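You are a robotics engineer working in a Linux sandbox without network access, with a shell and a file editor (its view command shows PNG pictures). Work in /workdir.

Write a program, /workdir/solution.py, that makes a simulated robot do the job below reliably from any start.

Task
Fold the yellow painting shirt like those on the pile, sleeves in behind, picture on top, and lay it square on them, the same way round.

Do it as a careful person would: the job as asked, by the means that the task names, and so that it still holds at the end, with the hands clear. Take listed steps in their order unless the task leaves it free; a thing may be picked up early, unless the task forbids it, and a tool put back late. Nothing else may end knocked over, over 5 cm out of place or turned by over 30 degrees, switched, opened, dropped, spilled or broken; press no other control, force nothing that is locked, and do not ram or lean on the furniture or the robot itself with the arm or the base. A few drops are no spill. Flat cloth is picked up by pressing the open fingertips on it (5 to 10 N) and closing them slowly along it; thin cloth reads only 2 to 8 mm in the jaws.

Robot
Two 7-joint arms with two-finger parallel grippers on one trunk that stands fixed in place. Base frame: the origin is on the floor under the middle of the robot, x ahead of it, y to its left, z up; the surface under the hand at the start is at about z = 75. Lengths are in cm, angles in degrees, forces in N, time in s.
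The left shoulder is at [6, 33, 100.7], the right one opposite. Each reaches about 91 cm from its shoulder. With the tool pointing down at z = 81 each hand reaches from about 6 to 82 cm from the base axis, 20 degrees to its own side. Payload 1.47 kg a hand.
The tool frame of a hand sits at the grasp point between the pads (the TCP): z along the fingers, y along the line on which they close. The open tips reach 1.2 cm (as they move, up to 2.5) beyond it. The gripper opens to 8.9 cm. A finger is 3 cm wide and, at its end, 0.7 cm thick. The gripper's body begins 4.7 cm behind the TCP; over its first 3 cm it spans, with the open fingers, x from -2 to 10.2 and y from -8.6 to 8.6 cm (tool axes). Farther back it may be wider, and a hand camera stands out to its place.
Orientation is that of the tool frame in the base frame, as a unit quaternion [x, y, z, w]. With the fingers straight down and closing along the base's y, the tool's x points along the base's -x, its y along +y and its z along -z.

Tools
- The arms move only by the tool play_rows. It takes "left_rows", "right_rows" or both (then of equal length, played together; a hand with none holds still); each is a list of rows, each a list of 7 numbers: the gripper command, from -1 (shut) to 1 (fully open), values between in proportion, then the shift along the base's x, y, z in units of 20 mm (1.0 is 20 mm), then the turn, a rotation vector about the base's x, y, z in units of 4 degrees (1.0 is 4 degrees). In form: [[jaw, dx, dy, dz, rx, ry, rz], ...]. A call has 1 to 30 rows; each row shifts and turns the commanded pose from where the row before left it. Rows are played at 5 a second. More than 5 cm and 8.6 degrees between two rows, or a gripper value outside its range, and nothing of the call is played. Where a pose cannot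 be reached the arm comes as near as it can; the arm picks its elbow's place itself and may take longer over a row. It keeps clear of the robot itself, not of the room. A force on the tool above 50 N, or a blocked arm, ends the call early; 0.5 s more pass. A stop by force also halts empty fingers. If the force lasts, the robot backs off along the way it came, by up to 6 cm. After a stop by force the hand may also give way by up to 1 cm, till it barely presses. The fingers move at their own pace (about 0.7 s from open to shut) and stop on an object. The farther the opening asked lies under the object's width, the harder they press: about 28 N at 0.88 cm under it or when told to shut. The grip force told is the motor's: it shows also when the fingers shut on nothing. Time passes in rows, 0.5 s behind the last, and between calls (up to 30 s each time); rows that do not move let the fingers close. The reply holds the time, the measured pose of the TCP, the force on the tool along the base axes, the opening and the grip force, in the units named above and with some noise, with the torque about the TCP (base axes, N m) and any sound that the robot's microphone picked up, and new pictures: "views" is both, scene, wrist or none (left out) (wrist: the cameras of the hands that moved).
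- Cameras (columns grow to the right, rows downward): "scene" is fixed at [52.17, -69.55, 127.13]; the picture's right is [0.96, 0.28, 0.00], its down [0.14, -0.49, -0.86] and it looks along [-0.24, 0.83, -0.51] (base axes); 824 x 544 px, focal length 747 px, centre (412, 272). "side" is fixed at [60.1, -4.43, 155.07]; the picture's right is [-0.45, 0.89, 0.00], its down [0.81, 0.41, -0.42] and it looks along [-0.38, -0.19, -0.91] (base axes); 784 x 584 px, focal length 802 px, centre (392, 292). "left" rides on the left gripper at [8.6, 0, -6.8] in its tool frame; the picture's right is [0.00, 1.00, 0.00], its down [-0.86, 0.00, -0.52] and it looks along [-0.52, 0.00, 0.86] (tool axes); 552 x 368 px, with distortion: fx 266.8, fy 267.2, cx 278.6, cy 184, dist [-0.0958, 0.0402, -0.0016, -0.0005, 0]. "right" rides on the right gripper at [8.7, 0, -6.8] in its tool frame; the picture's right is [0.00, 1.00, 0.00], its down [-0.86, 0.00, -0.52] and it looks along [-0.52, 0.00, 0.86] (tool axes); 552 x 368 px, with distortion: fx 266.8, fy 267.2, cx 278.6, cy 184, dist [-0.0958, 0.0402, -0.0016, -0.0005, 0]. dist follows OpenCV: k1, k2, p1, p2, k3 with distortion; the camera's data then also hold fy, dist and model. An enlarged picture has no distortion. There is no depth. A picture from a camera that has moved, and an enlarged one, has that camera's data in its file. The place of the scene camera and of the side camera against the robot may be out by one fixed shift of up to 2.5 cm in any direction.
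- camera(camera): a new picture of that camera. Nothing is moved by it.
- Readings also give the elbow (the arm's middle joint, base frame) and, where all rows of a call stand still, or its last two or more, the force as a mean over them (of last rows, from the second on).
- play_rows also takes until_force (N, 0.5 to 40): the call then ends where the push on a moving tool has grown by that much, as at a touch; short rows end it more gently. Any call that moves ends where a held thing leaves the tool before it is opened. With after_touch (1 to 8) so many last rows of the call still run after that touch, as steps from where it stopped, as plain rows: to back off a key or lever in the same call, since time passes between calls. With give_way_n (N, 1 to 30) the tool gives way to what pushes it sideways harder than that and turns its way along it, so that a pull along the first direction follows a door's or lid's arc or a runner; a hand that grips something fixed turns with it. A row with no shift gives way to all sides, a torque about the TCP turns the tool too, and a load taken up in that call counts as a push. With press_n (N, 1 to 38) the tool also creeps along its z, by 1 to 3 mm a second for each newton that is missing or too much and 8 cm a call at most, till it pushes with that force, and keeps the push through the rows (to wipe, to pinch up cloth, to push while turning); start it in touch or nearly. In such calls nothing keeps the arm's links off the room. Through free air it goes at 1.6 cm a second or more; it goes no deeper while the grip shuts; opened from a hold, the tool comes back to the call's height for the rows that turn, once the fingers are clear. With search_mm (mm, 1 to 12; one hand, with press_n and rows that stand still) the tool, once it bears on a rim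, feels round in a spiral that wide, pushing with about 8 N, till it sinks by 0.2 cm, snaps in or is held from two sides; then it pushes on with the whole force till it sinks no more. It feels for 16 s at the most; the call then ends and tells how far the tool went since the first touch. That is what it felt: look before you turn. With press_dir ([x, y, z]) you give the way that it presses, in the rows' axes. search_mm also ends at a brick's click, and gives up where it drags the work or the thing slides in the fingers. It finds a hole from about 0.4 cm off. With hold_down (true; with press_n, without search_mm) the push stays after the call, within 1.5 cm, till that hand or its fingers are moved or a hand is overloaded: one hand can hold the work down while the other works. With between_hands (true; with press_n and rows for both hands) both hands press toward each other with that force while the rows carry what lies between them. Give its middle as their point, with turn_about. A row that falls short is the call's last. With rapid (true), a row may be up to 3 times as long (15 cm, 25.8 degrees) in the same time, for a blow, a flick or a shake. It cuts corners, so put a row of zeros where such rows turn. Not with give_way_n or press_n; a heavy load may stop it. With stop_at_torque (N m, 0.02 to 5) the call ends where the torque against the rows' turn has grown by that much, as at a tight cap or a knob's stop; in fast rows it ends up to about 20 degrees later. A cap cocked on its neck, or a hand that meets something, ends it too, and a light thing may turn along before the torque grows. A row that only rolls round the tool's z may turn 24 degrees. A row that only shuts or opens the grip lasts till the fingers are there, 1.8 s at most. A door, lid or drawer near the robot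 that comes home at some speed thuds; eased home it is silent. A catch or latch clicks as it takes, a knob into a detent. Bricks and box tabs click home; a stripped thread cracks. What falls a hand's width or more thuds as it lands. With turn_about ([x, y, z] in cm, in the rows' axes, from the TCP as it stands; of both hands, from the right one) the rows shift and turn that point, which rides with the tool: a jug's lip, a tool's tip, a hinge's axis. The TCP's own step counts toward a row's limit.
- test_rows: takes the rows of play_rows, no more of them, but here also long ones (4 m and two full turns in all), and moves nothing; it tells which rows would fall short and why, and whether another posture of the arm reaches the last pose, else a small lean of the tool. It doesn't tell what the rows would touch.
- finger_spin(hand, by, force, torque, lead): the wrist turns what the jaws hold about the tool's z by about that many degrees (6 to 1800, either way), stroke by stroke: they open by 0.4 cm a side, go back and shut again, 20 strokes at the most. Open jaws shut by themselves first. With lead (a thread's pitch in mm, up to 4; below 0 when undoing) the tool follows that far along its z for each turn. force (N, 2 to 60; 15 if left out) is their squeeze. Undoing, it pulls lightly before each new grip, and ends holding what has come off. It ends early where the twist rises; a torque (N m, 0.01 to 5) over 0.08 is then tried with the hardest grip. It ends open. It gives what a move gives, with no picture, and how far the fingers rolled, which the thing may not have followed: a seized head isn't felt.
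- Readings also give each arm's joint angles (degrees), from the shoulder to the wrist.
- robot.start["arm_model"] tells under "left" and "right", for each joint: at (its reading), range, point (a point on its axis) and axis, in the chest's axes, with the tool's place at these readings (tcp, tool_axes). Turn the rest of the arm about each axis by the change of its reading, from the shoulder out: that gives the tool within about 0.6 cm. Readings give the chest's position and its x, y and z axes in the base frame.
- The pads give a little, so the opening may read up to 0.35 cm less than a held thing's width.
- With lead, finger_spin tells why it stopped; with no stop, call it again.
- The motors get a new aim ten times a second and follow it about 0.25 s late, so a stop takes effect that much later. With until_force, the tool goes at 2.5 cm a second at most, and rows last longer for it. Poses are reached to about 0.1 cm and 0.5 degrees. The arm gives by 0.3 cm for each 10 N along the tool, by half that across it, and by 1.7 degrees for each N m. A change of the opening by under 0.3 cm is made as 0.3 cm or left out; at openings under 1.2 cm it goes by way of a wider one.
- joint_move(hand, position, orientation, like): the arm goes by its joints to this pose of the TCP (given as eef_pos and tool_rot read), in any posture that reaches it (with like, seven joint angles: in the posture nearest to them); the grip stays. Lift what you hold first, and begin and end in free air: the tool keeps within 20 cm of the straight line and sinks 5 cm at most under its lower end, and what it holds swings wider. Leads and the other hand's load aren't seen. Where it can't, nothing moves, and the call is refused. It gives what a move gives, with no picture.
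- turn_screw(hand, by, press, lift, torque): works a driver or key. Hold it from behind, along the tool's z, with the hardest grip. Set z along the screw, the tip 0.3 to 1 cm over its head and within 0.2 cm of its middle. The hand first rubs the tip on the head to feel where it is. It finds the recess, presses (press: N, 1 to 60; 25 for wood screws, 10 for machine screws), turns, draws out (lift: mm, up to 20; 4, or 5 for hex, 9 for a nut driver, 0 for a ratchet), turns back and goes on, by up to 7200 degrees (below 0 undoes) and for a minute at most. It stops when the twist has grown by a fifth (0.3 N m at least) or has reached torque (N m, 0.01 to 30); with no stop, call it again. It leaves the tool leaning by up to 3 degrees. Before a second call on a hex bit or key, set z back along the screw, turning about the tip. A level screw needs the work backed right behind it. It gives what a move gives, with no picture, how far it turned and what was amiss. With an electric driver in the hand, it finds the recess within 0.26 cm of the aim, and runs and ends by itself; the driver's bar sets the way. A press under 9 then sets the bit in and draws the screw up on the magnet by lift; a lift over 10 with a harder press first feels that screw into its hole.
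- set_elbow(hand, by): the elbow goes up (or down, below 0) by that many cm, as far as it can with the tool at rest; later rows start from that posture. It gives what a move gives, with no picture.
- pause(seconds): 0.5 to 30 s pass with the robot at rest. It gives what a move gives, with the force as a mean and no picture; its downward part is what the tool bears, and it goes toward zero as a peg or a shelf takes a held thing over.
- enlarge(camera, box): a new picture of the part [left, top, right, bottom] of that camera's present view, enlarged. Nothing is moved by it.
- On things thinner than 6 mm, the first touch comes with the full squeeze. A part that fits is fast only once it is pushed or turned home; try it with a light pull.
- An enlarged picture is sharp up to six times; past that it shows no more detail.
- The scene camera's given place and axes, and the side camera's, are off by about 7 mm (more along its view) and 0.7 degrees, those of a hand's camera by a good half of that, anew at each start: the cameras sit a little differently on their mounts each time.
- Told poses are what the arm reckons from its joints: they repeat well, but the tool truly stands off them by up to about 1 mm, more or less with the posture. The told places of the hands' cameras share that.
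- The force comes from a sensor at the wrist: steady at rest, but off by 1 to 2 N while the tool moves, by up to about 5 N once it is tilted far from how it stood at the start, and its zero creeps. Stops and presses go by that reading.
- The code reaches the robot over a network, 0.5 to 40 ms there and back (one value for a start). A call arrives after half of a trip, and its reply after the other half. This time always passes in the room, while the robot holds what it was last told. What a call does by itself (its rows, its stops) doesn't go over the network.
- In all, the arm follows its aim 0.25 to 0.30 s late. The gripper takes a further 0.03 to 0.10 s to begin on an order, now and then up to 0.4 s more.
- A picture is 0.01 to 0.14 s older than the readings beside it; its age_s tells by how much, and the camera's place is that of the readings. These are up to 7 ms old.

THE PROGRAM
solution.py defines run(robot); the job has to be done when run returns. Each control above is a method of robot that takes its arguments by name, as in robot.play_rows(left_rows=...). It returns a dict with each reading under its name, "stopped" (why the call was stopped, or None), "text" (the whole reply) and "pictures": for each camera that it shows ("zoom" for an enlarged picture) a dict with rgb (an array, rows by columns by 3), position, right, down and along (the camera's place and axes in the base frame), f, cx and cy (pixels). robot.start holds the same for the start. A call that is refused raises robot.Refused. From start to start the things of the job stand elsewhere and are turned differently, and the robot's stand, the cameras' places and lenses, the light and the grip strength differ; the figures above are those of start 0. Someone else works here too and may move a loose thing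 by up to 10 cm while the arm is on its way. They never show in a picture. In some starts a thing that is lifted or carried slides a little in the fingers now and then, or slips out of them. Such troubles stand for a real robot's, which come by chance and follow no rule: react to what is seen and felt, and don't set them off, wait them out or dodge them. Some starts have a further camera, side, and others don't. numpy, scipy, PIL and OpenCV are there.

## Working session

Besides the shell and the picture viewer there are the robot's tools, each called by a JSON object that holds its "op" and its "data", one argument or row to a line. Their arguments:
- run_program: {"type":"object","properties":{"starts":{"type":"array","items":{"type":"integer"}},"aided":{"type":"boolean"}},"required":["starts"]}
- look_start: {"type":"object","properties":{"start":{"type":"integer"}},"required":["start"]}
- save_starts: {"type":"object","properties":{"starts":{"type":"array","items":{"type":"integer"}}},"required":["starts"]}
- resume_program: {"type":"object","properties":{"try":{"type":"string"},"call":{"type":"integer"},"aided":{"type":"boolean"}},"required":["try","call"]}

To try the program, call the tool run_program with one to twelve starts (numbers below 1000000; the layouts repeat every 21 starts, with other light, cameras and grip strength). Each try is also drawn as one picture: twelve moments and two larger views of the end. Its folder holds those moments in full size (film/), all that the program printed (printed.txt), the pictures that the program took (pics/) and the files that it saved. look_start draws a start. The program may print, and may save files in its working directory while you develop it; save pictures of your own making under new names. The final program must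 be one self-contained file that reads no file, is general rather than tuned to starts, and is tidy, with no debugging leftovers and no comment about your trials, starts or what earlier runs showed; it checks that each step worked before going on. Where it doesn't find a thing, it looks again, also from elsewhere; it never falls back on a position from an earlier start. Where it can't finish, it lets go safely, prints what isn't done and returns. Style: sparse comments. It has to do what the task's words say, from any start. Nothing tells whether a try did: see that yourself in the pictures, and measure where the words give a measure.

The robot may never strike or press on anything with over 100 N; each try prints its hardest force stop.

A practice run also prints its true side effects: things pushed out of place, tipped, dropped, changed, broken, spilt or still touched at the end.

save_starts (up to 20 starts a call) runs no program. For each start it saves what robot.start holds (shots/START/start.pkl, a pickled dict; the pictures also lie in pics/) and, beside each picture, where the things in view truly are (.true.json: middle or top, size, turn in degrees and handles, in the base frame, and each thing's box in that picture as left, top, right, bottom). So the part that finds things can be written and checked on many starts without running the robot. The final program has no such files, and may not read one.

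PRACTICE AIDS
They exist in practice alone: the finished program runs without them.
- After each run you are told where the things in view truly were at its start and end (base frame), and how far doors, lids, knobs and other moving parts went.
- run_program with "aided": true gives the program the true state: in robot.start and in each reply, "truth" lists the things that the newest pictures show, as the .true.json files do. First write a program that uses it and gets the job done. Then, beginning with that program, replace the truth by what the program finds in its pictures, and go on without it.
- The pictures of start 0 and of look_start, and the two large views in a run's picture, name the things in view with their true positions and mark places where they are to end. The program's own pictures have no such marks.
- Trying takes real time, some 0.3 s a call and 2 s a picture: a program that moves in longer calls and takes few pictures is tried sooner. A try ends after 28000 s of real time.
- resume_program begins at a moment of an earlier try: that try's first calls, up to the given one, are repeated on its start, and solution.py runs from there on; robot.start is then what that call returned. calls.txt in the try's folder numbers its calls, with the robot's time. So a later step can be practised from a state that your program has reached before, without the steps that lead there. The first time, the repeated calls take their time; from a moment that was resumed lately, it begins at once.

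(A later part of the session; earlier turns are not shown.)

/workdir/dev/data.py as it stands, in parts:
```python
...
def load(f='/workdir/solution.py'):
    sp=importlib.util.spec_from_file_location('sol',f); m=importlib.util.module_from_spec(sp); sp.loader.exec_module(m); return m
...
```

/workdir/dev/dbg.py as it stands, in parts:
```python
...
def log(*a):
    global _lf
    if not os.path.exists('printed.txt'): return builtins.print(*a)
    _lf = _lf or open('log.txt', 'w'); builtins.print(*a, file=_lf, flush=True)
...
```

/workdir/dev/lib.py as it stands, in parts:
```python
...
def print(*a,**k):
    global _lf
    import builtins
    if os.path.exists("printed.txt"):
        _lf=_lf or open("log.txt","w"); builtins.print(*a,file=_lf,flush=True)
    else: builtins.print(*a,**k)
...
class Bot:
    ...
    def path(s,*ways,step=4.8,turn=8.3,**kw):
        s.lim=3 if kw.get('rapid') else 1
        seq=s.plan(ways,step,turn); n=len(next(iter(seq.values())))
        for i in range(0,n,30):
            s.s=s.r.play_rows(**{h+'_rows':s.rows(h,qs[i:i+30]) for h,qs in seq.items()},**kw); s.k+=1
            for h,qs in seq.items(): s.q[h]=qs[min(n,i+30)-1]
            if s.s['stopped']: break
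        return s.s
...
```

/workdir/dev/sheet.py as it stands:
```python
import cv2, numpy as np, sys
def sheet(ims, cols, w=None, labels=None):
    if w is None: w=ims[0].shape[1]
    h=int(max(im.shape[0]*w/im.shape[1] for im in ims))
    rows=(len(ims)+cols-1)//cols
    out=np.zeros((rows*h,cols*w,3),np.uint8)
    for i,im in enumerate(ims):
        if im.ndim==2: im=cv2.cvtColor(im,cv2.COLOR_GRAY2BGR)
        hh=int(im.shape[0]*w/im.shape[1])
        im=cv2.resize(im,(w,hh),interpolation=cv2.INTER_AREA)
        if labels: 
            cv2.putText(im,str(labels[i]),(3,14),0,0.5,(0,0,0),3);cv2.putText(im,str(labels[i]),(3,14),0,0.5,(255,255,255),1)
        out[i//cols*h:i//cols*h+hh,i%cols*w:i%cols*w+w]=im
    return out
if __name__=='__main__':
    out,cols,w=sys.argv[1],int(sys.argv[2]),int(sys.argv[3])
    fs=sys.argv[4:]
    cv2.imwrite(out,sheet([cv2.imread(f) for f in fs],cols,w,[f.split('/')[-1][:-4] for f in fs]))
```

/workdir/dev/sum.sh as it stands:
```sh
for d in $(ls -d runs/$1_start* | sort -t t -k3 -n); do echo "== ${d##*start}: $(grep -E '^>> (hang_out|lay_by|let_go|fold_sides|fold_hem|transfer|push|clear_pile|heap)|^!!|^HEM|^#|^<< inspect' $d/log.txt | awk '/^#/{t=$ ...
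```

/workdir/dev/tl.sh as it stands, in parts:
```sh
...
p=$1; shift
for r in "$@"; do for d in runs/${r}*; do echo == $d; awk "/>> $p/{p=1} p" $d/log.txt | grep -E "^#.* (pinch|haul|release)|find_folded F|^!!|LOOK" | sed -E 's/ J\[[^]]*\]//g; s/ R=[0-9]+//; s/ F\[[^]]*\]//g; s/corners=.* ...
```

```bash
cd /workdir; sh dev/sum.sh 049; grep  STACK runs/049_*/log.txt | cut -c10-; grep  STRIP runs/049_*/log.txt | cut -c15- | sed 's/.log.txt.STRIP//'
```

```text
== 26: [c] hang_out [H] hem [Hu] hem [H*] hem [H*] fold_sides@119 fold_hem_over push transfer <0.53>@255 push T=280
== 28: [-] hang_out [Hu] hem [Hu] hem [Hu] hem [H*] hem [H*] fold_sides@162 fold_hem_over transfer <0.55>@280 T=296
== 30: [-] hang_out [Hu] hem [Hu] hem [Hu] hem [H*] hem [H*] fold_sides@177 fold_hem_over push transfer <0.88>@307 clear_pile heap [-u] hang_out [-u] hang_out [cu] sleeves [H] hem [Hu] hem [H*] hem [H*] fold_sides@550 fold_hem_over transfer <1.25>@667 clear_pile heap T=701
== 32: [-] hang_out [-] hang_out [c] sleeves [-] hang_out [c] sleeves [H] hem [H] hem [H] hem [H*] fold_sides@273 fold_hem_over push transfer <0.55>@404 push T=438
== 34: [-] hang_out [cu] sleeves [H] hem [Hu] hem [H*] hem [H*] fold_sides@167 fold_hem_over push transfer <0.85>@309 clear_pile heap push [cu] hang_out [-u] hang_out [c] sleeves [H] hem [H] hem [H*] fold_sides@537 fold_hem_over push transfer <1.05>@668 clear_pile heap T=702
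== 36: [-] hang_out [Hu] hem [Hu*] hem [Hu] hem [H*] hem [H*] fold_sides@159 fold_hem_over push transfer <0.48>@297 push T=323
== 38: [-] hang_out [Hu] hem [Hu] hem [Hu] hem [H*] hem [H*] fold_sides@168 fold_hem_over push transfer <0.34>@307 push T=332
== 39: [-] hang_out [Hu] hem [Hu] hem [Hu] hem [H*] hem [H*] fold_sides@160 fold_hem_over !pinch:cloth let_go clear_pile [-] hang_out [-] hang_out [H] hem [H] hem [H*] fold_sides@403 fold_hem_over push transfer <0.86>@541 clear_pile heap push [cu] hang_out [cu] sleeves [H] hem [Hu] hem T=703
== 40: [-] hang_out [Hu] hem [Hu] hem [Hu] hem [H*] hem [H*] fold_sides@175 fold_hem_over transfer <1.27>@291 clear_pile heap [-u] hang_out [cu] hang_out [c] sleeves [H] hem [H] hem [H] hem [H] hem [H*] fold_sides@542 fold_hem_over transfer <1.37>@657 clear_pile heap T=700
== 42: [-] hang_out [-] hang_out [c] sleeves !pinch:cloth let_go [c] hang_out [cu] sleeves [Hu] hem [Hu*] hem !pinch:cloth let_go [Hu*] hem [Hu] hem [H*] hem [H*] fold_sides@325 fold_hem_over push transfer <1.22>@486 clear_pile heap [cu] hang_out [c] sleeves [-] hang_out [-u] hang_out [c] sleeves T=701
== 44: [-] hang_out [c] sleeves [H] hem [Hu] hem [H*] hem [H*] fold_sides@172 fold_hem_over push transfer <0.56>@317 push T=343
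== 58: [-] hang_out [Hu] hem [Hu*] hem [Hu] hem [H*] hem [H*] fold_sides@180 fold_hem_over push transfer <0.28>@319 push T=346
start26/log.txt:STACK edges [-1.   0.1  0.6 -0.9] print [-0.1  1.3] size [ 0.2 -0.2] turn -0 jut 0.34 area 0.94
start28/log.txt:STACK edges [-0.3  1.4 -0.  -0.1] print [-0.5  0.6] size [0.2 1.3] turn 2 jut 0.29 area 0.97
start30/log.txt:STACK edges [ 1.  -0.2 -0.6 -0.4] print [2.2 0. ] size [ 1.  -0.1] turn 0 jut 0.35 area 0.98
start30/log.txt:STACK edges [ 0.7 -0.1 -1.1 -0.1] print [3.1 0.5] size [0.  0.3] turn 1 jut 0.59 area 1.02
start32/log.txt:STACK edges [ 0.5  0.5 -0.7  0.3] print [ 0.3 -1.2] size [0.4 1.4] turn -0 jut 0.32 area 0.98
start34/log.txt:STACK edges [-1.2  0.5  0.3  1.1] print [ 0.  -0.4] size [-0.4  2.1] turn -1 jut 0.26 area 0.97
start34/log.txt:STACK edges [ 0.   0.8 -0.7  1.2] print [ 0.4 -1.3] size [-0.1  2.6] turn -1 jut 0.43 area 0.98
start36/log.txt:STACK edges [-1.  -0.3  0.2  0.6] print [ 0.2 -1.2] size [-0.2  0.9] turn 0 jut 0.20 area 0.97
start38/log.txt:STACK edges [ 0.2  0.1 -0.7  0.6] print [0.9 0.2] size [0.5 0.7] turn -2 jut 0.21 area 0.98
start39/log.txt:STACK edges [-0.   0.6 -0.1  0.9] print [0.2 0.2] size [-0.   2.1] turn -2 jut 0.38 area 0.98
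start40/log.txt:STACK edges [-0.3  2.4  0.9  0. ] print [0.2 3.2] size [0.8 2.9] turn 6 jut 0.79 area 0.97
start40/log.txt:STACK edges [-1.   0.6  1.1  2.2] print [-1.4 -1. ] size [0.6 3.4] turn -1 jut 1.34 area 0.91
start42/log.txt:STACK edges [ 1.1 -0.9 -1.   0.7] print [ 3.  -2.1] size [0.7 0.4] turn -0 jut 0.36 area 1.02
start44/log.txt:STACK edges [-0.7  0.5 -0.2  0.5] print [0.4 0.5] size [-0.3  1.4] turn -0 jut 0.29 area 0.97
start58/log.txt:STACK edges [-1.  -0.3  0.2  0.5] print [-0.4 -0.3] size [-0.1  0.7] turn -0 jut 0.17 area 0.96
26 2:-7.7/7.3 6:-8.1/8.0 10:-8.2/8.2 14:-8.6/8.3 18:-8.5/8.1 22:-8.7/8.6 26:-8.2/8.2 30:-8.4/8.3 34:-8.5/8.3 38:-8.7/8.4 u -1.3 41.6
28 2:-8.0/8.2 6:-8.5/8.6 10:-8.5/8.9 14:-8.6/9.0 18:-9.0/9.2 22:-9.1/9.1 26:-8.8/9.2 30:-8.8/9.2 34:-8.9/9.3 38:-9.0/9.3 u -0.3 43.3
30 2:-8.1/8.1 6:-8.8/8.6 10:-9.0/8.9 14:-9.2/8.7 18:-9.2/8.6 22:-9.1/8.3 26:-8.8/8.0 30:-8.7/8.4 34:-8.4/8.5 38:-8.2/8.8 u -0.2 43.1
30 2:-8.2/7.6 6:-8.8/8.2 10:-8.7/8.5 14:-8.7/8.7 18:-8.6/8.7 22:-8.4/8.6 26:-8.0/8.6 30:-7.9/8.5 34:-7.9/9.3 38:-7.7/9.3 u 0.1 42.8
32 2:-7.7/7.9 6:-8.2/8.2 10:-8.7/8.5 14:-9.2/8.6 18:-9.7/8.7 22:-9.8/8.6 26:-9.9/8.7 30:-10.0/8.8 34:-10.3/8.7 38:-10.4/8.2 u -0.1 43.7
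34 2:-7.2/7.5 6:-7.7/8.0 10:-8.6/8.5 14:-8.7/9.2 18:-8.8/9.5 22:-8.7/9.8 26:-8.2/9.9 30:-8.5/9.7 34:-8.8/9.3 38:-9.1/9.3 u -0.0 43.6
34 2:-7.2/7.8 6:-7.7/8.6 10:-8.1/9.2 14:-8.6/9.5 18:-8.6/9.8 22:-8.9/10.0 26:-9.2/10.0 30:-9.4/9.9 34:-9.5/9.6 38:-9.3/9.9 u -0.5 43.4
36 2:-7.5/7.9 6:-7.6/8.4 10:-8.1/9.0 14:-7.9/9.5 18:-8.0/9.4 22:-8.2/9.8 26:-8.1/10.1 30:-8.1/10.1 34:-8.6/10.0 38:-8.5/10.1 u -0.2 42.2
38 2:-8.2/9.0 6:-8.6/9.8 10:-8.8/10.0 14:-8.9/10.1 18:-8.9/10.1 22:-8.8/10.0 26:-8.4/10.0 30:-8.1/10.2 34:-7.9/10.1 38:-8.1/10.1 u -0.3 43.2
39 2:-8.2/8.2 6:-8.4/9.0 10:-8.5/9.5 14:-8.5/9.7 18:-8.5/9.7 22:-8.3/9.7 26:-8.0/9.8 30:-8.0/9.8 34:-8.4/9.6 38:-8.5/9.6 u -0.2 44.0
39 2:-8.0/7.5 6:-8.5/8.3 10:-8.8/8.8 14:-9.1/9.3 18:-9.3/9.8 22:-9.4/10.0 26:-9.3/10.1 30:-9.4/10.2 34:-9.5/10.1 38:-9.5/9.5 u -0.1 44.2
40 2:-10.1/7.1 6:-10.0/7.2 10:-10.1/7.1 14:-10.2/7.4 18:-9.9/7.3 22:-9.6/7.1 26:-9.1/7.2 30:-8.7/7.3 34:-8.6/7.6 38:-8.7/8.1 u -0.8 42.5
40 2:-8.8/9.2 6:-8.7/9.0 10:-8.7/8.3 14:-8.8/8.1 18:-8.9/7.6 22:-8.9/7.9 26:-8.5/8.0 30:-8.3/8.2 34:-8.3/8.4 38:-8.2/8.7 u -0.6 42.3
42 2:-7.6/7.4 6:-7.8/8.2 10:-8.3/8.0 14:-8.3/7.9 18:-8.1/7.9 22:-8.4/7.8 26:-8.2/8.0 30:-8.2/8.2 34:-8.5/8.3 38:-8.7/8.5 u -0.4 42.5
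44 2:-8.1/7.7 6:-8.5/8.5 10:-8.9/8.9 14:-8.9/9.1 18:-9.0/9.6 22:-9.0/9.6 26:-8.6/9.8 30:-8.2/10.0 34:-8.2/10.2 38:-8.1/10.3 u -0.4 43.3
58 2:-7.7/7.8 6:-8.1/8.3 10:-8.4/8.8 14:-8.5/9.0 18:-8.7/8.8 22:-8.4/8.3 26:-8.1/8.2 30:-8.0/8.6 34:-8.0/8.7 38:-7.9/8.4 u -0.3 42.8
```

```bash
cd /workdir; cat > dev/stacks.py <<'P'
import sys,glob,os; sys.path.insert(0,'/workdir/dev')
from sheet import *
# stacks.py run w cols : package on table, on pile, side view for each inspected attempt
run,w,cols=sys.argv[1],int(sys.argv[2]),int(sys.argv[3]); ims=[];L=[]
ds=[d for d in sorted(glob.glob(f'/workdir/runs/{run}_start*')) if len(sys.argv)<5 or d.split('start')[-1] in sys.argv[4:]]
for d in ds:
    pk=None; last=None
    for l in open(d+'/log.txt'):
        if l.startswith('LOOK'):
            last=l.split()[1]
            if 'fold_hem' in last and 'P' not in last: pk=last
        if l.startswith('<< inspect'):
            n=last.split('_')[0]; z=glob.glob(f'{d}/{n}_zside.jpg')
            for f in [f'{d}/{pk}.jpg',f'{d}/{last}.jpg']+(z or [None]):
                im=cv2.imread(f) if f else np.zeros((300,300,3),np.uint8)
                if f and 'zside' in f: im=im[:im.shape[1]] if im.shape[0]>=im.shape[1] else im[:,(im.shape[1]-im.shape[0])//2:][:,:im.shape[0]]
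                ims.append(im); L.append(d.split('start')[-1]+' '+n+' '+l.split()[2])
cv2.imwrite('/workdir/pics/a.png',sheet(ims,cols,w,L))
P
python3 dev/stacks.py 049 260 6
```

```text
(no output)
```

View /workdir/pics/a.png

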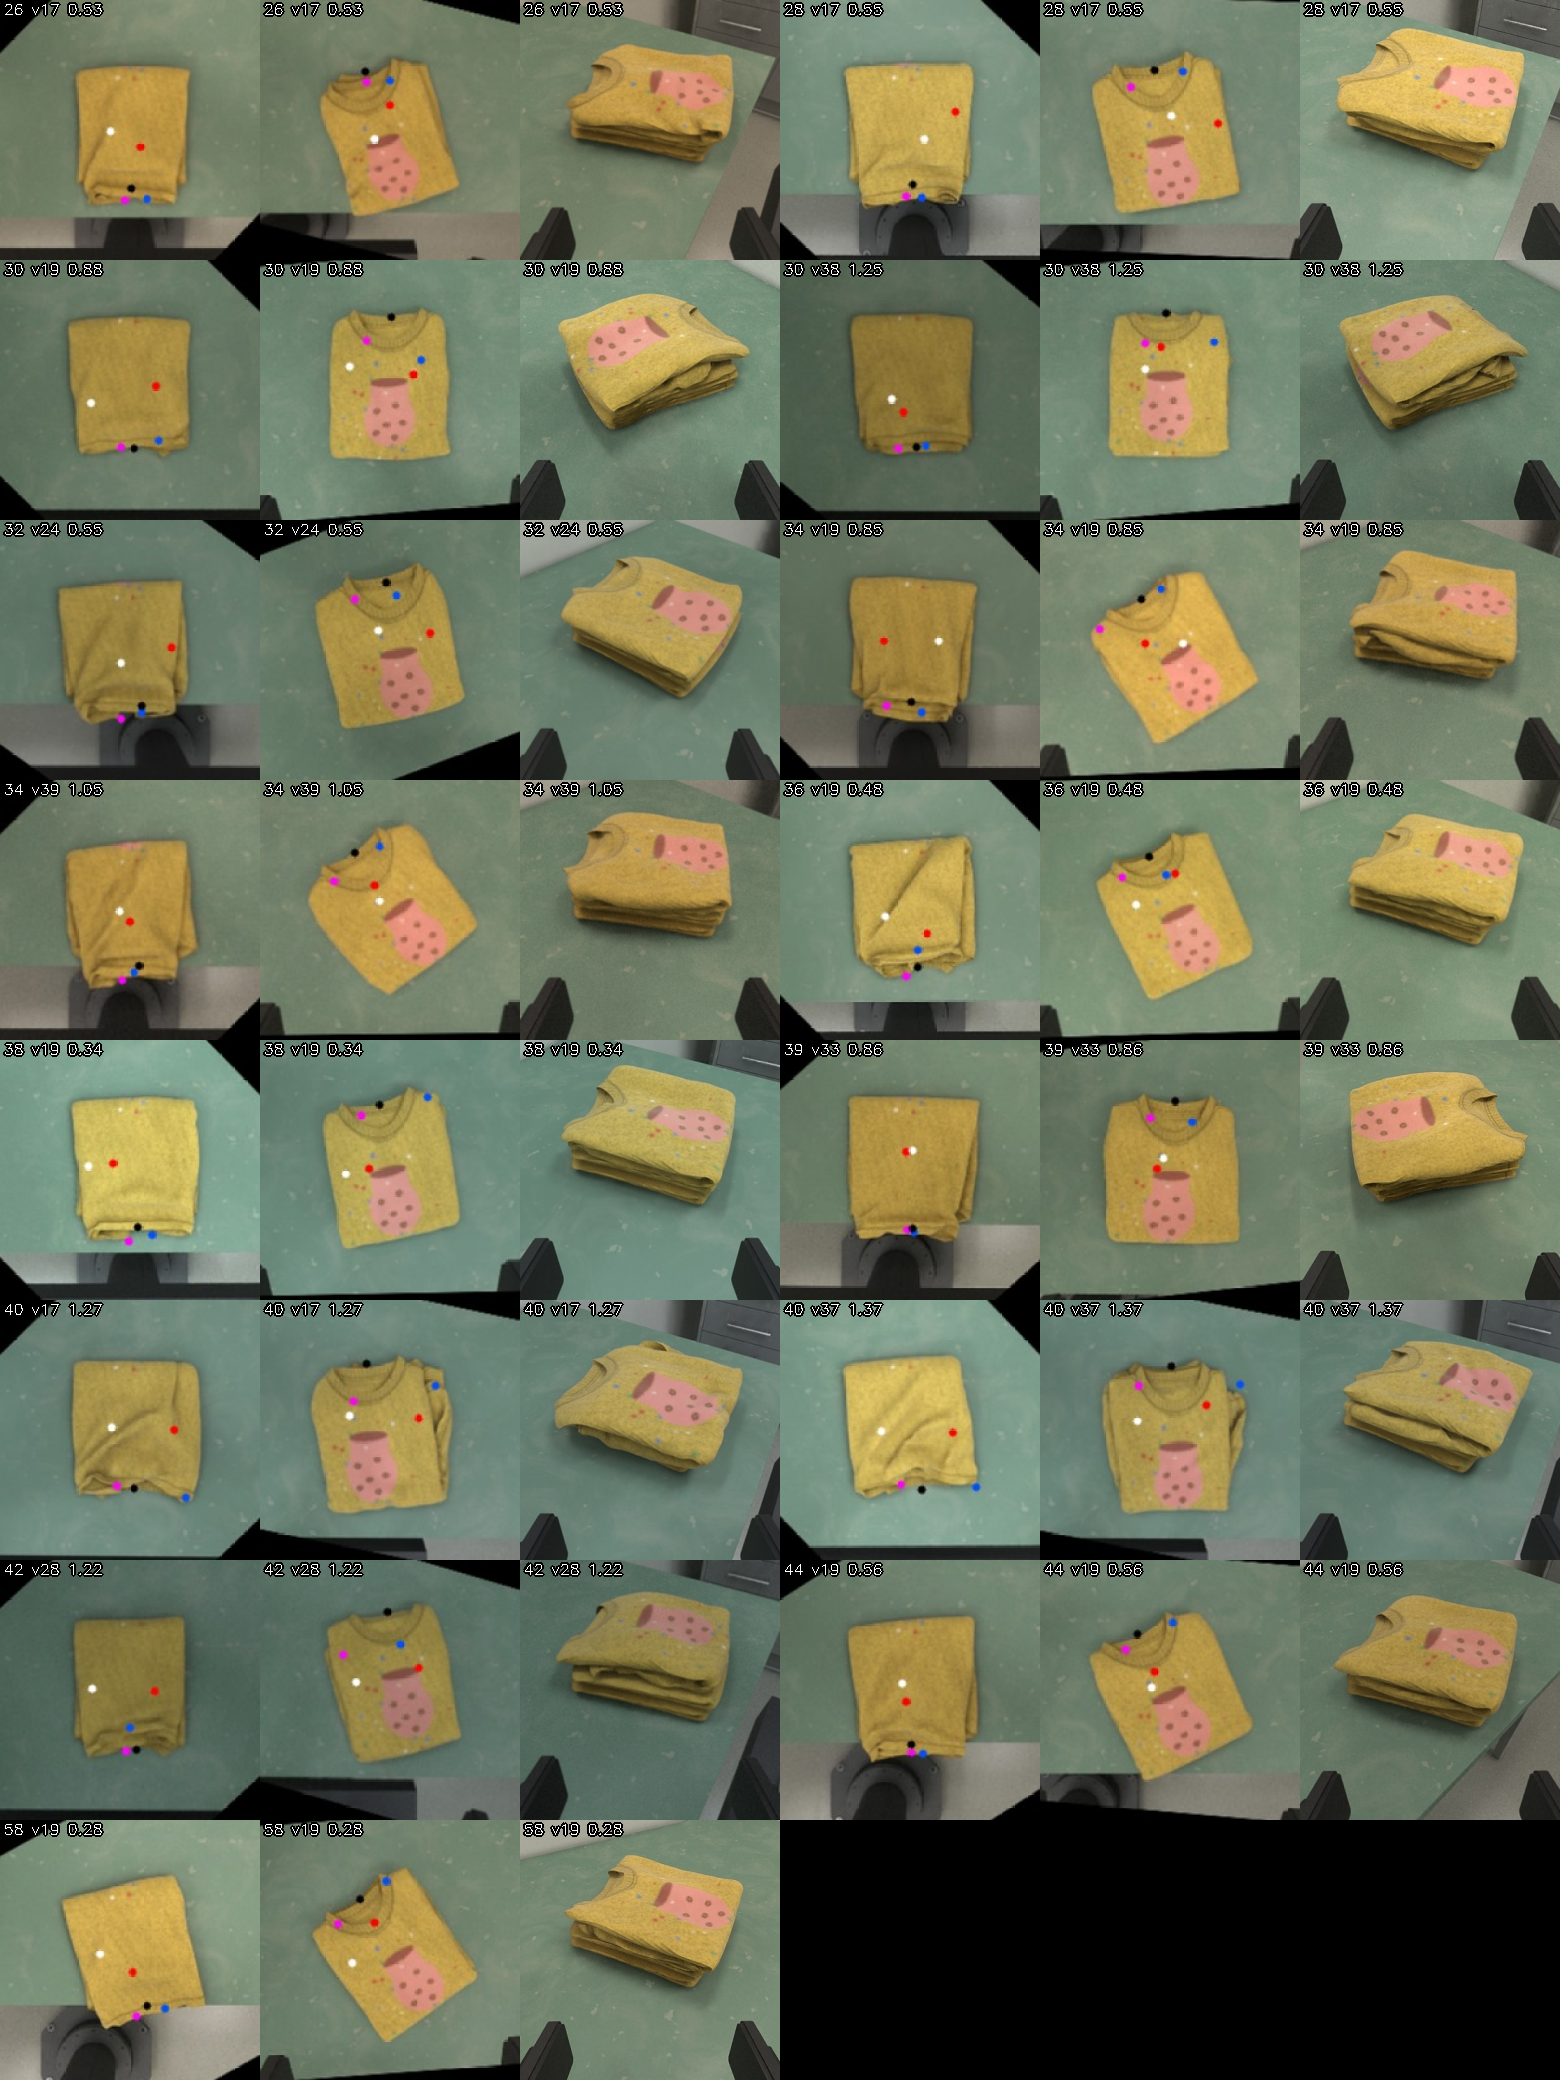

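```bash
cd /workdir; COLS=6 python3 dev/folds.py 049 260 30 34 39 40 42; for s in 26 28 30 32 34 36 38 39 40 42 44 58; do echo == $s; awk '/>> transfer/{p=1; print} />> pat/{p=0} p&&/^#/' runs/049_start$s/log.txt | sed -E 's/ J\[[^]]*\]//g; s/ R=[0-9]+//; s/ F\[[^]]*\]//g' | grep -E "transfer|haul|release" | awk '/transfer/{n=0} {n++} n==1||n==4' | cut -c1-170; done
```

```text
== 26
>> transfer call 111 (F([37.  -0.9],180,[21.2 17.4]),F([ 38.3 -40.9],17,[21.9 18. ]),79.1)
#117 haul t=234.4(+3.4,14r) |l [ 29.6 -36.5  83.6] e=0.4 w=0.81 |r [ 33.5 -49.7  83.1] e=0.1 w=0.75 
== 28
>> transfer call 121 (F([38.   1.5],-177,[22.1 19.8]),F([ 45.6 -34.5],8,[22.9 18.8]),79.2)
#127 haul t=262.7(+3.5,15r) |l [ 37.1 -27.9  83.6] e=0.3 w=0.76 |r [ 39.1 -43.   83.4] e=0.1 w=0.8 
== 30
>> transfer call 136 (F([38.7  1.7],180,[21.4 18.8]),F([ 45.8 -30. ],0,[22.4 18.5]),79.2)
#142 haul t=290.7(+3.5,14r) |l [ 38.5 -22.6  83.4] e=0.1 w=0.67 |r [ 38.5 -37.1  83.4] e=0.1 w=0.71 
>> transfer call 308 (F([39.3  6.2],-180,[21.6 18.8]),F([ 45.6 -29.6],-1,[22.4 18.5]),79.2)
#314 haul t=646.8(+3.6,15r) |l [ 38.4 -22.   83.5] e=0.2 w=0.63 |r [ 38.1 -36.6  83.4] e=0.1 w=0.67 
== 32
>> transfer call 175 (F([37.3 11.5],-177,[21.6 19.3]),F([ 63.6 -11.2],12,[22.8 18.9]),79.2)
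#181 haul t=387.3(+3.7,15r) |l [54.6 -5.3 83.4] e=0.1 w=0.71 |r [ 57.8 -20.   83.4] e=0.1 w=0.68 
== 34
>> transfer call 127 (F([37.6  1.1],176,[22.2 19.4]),F([ 54.8 -31.1],33,[22.3 18.3]),79.1)
#133 haul t=286.2(+3.5,15r) |l [ 44.6 -28.5  83.3] e=0.2 w=0.71 |r [ 52.9 -41.6  83.3] e=0.0 w=0.71 
>> transfer call 298 (F([37.3 -1.1],-174,[22.1 19.7]),F([ 55.3 -32.8],35,[22.3 18.3]),79.1)
#304 haul t=649.9(+4.4,15r) |l [ 44.8 -30.4  83.3] e=0.1 w=0.69 |r [ 53.7 -43.2  83.4] e=0.1 w=0.76 
== 36
>> transfer call 129 (F([38.8 -0.5],-177,[21.  18.8]),F([ 51.7 -31.8],24,[22.3 18.4]),79.2)
#135 haul t=276.2(+3.3,14r) |l [ 42.  -28.1  83.5] e=0.2 w=0.77 |r [ 48.  -41.6  83.4] e=0.1 w=0.77 
== 38
>> transfer call 130 (F([37.7  0.3],-177,[21.8 19.3]),F([ 46.8 -32.2],11,[22.3 18.5]),79.3)
#136 haul t=284.4(+4.3,15r) |l [ 38.2 -26.   83.5] e=0.1 w=0.76 |r [ 41.  -40.7  83.5] e=0.1 w=0.69 
== 39
>> transfer call 242 (F([37.6 -5.2],179,[22.2 20. ]),F([ 50.4 -28. ],2,[22.8 18.7]),79.2)
#248 haul t=519.7(+4.4,15r) |l [ 42.5 -20.6  83.3] e=0.1 w=0.68 |r [ 43.2 -36.2  83.4] e=0.2 w=0.72 
== 40
>> transfer call 124 (F([38.4 -2.6],180,[21.8 19.8]),F([ 37.1 -39.6],2,[22.5 18.7]),79.2)
#130 haul t=271.5(+4.3,15r) |l [ 29.3 -32.4  83.3] e=0.1 w=0.72 |r [ 30.1 -47.6  83.4] e=0.1 w=0.64 
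>> transfer call 298 (F([38.7  0.1],-174,[21.  19.3]),F([ 37.2 -39.4],2,[22.5 18.7]),79.2)
#304 haul t=639.2(+4.1,14r) |l [ 29.4 -32.4  83.3] e=0.1 w=0.6 |r [ 30.1 -47.4  83.3] e=0.1 w=0.76 
== 42
>> transfer call 202 (F([38.9 -3.2],-179,[21.4 17.2]),F([ 34.9 -41.3],14,[22.2 18.2]),79.2)
#215 haul t=463.1(+3.4,14r) |l [ 26.2 -36.6  83.5] e=0.2 w=0.48 |r [ 29.6 -49.8  83.4] e=0.2 w=0.72 
== 44
>> transfer call 134 (F([ 42.3 -10.7],-178,[21.9 19.6]),F([ 48.3 -36.9],27,[22.6 18.5]),79.2)
#140 haul t=294.0(+3.8,15r) |l [ 38.1 -33.1  83.5] e=0.2 w=0.77 |r [ 45.1 -46.9  83.4] e=0.2 w=0.72 
== 58
>> transfer call 134 (F([ 42.4 -13.4],-166,[21.3 18.5]),F([ 64.8 -28.2],36,[21.9 18.1]),79.2)
#140 haul t=297.2(+3.4,14r) |l [ 54.7 -26.2  83.5] e=0.4 w=0.72 |r [ 63.4 -38.4  83.5] e=0.3 w=0.76 
```

View /workdir/pics/a.png

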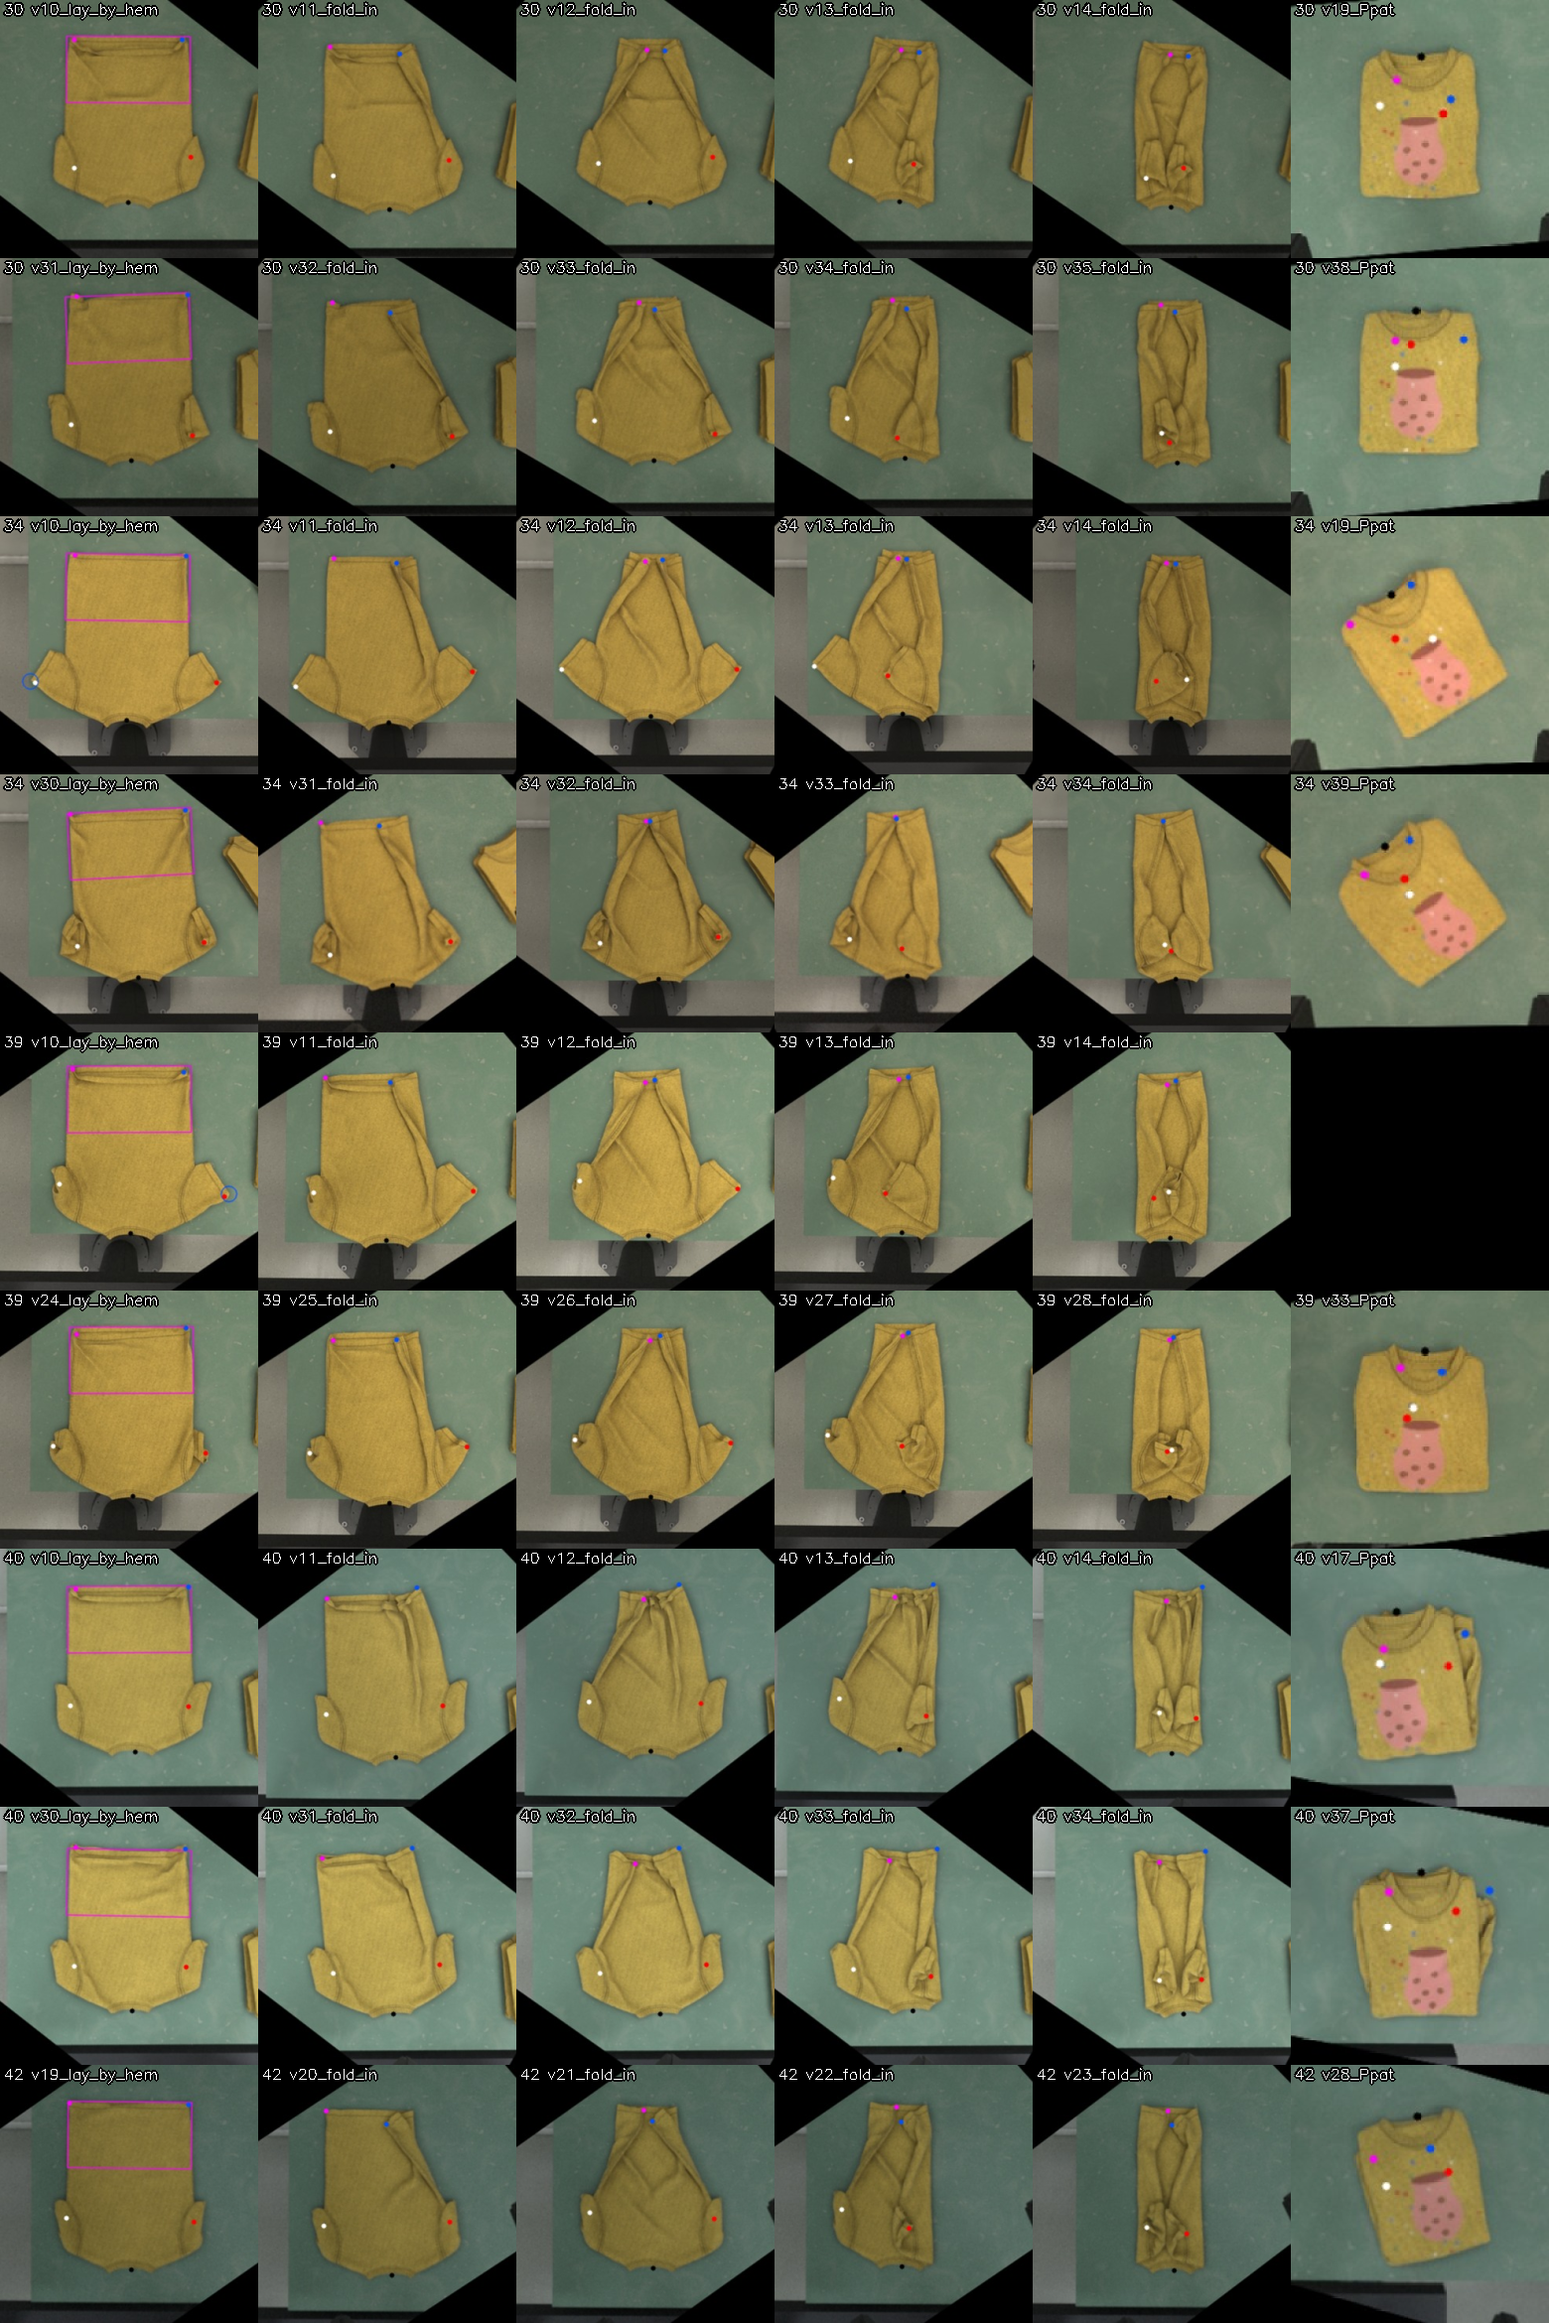

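```bash
cd /workdir; grep -A8 "LOOK v19_Ppat" runs/049_start30/log.txt | cut -c1-700; python3 - <<'P'
import pickle,glob
d=pickle.load(open(sorted(glob.glob('runs/049_start38/p*.pkl'))[-2],'rb'))
for t in d['truth']: print(t)
P
```

```text
LOOK v19_Ppat call 151 corners=[[35.6,-21.3,80.9],[35.8,-39.3,80.9],[57.0,-38.1,79.5],[56.3,-22.1,79.3]] top_z=82.8 own_corners=[[53.4,-26.3,79.3],[50.4,-34.8,79.3],[48.1,-33.6,80.3],[49.3,-23.7,81.4]] lies_open=0.28 neck=[56.9,-30.1,79.2]
STACK edges [ 1.  -0.2 -0.6 -0.4] print [2.2 0. ] size [ 1.  -0.1] turn 0 jut 0.35 area 0.98
<< inspect 0.88 F([ 45.8 -30. ],0,[22.4 18.5]) [([45.6, -30.2, 78.1], -1.0), ([46.5, -30.3, 76.0], -3.0)]
#152 fly t=309.4(+1.7,6r) R=893 |r [ 33.7 -51.   89. ] e=0.1 F[-0.1  0.5  0.7] w=8.88 J[31,-98,-93,137,-33,75,-79] 
#153 fly t=310.4(+1.0,2r) R=894 |r [ 33.7 -50.9  94.1] e=0.1 F[0.1 0.1 0.3] w=8.88 J[32,-96,-85,136,-28,77,-75] 
#154 park t=312.3(+1.9,7r) R=895 |r [ 38.  -45.1 111.3] e=0.2 F[-0.4 -0.4 -0.2] w=8.88 J[28,-33,-34,117,-18,92,18] 
#155 _by_joints t=316.2(+3.9,0r) R=897 |l [ 38.1  45.1 111.4] F[0.  0.6 0.3] w=2.6 J[-5,-26,-12,117,-5,88,5] |r [ 33.6 -51.1  92. ] F[0.  0.1 0.7] w=8.88 J[-70,6,4,134,47,92,-149] 
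#156 fly t=317.0(+0.8,1r) R=898 |r [ 33.7 -50.9  89. ] e=0.1 F[0.1 0.1 0.8] w=8.88 J[-75,10,9,134,47,88,-152] 
#158 side_view t=318.1(+1.1,3r) R=899 |r [ 33.6 -50.9 101.1] e=0.1 F[0.1 0.  0.4] w=8.88 J[-75,-4,6,130,48,102,-139] 
{'name': 'yellow painting shirt', 'centre': [45.8, -32.5, 80.5], 'corners': [[34.8, -25.3, 80.9], [38.7, -42.9, 80.7], [57.2, -40.0, 79.6], [55.0, -22.8, 80.6]], 'top_z': 83.0, 'own_corners': [[55.3, -27.8, 79.5], [58.0, -37.9, 79.6], [47.1, -29.0, 81.5], [46.2, -25.3, 80.2]], 'lies_open': 0.27, 'neck': [56.8, -30.5, 79.3]}
{'name': 'folded painting shirt', 'centre': [46.5, -32.6, 78.1], 'size': [18.9, 22.9, 2.1], 'yaw': -80.0, 'tilt': 0, 'foot_top_z': [77.1, 79.2]}
{'name': 'folded painting shirt', 'centre': [47.5, -31.6, 76.0], 'size': [18.9, 22.9, 2.1], 'yaw': -81.0, 'tilt': 0, 'foot_top_z': [74.8, 77.2]}
```

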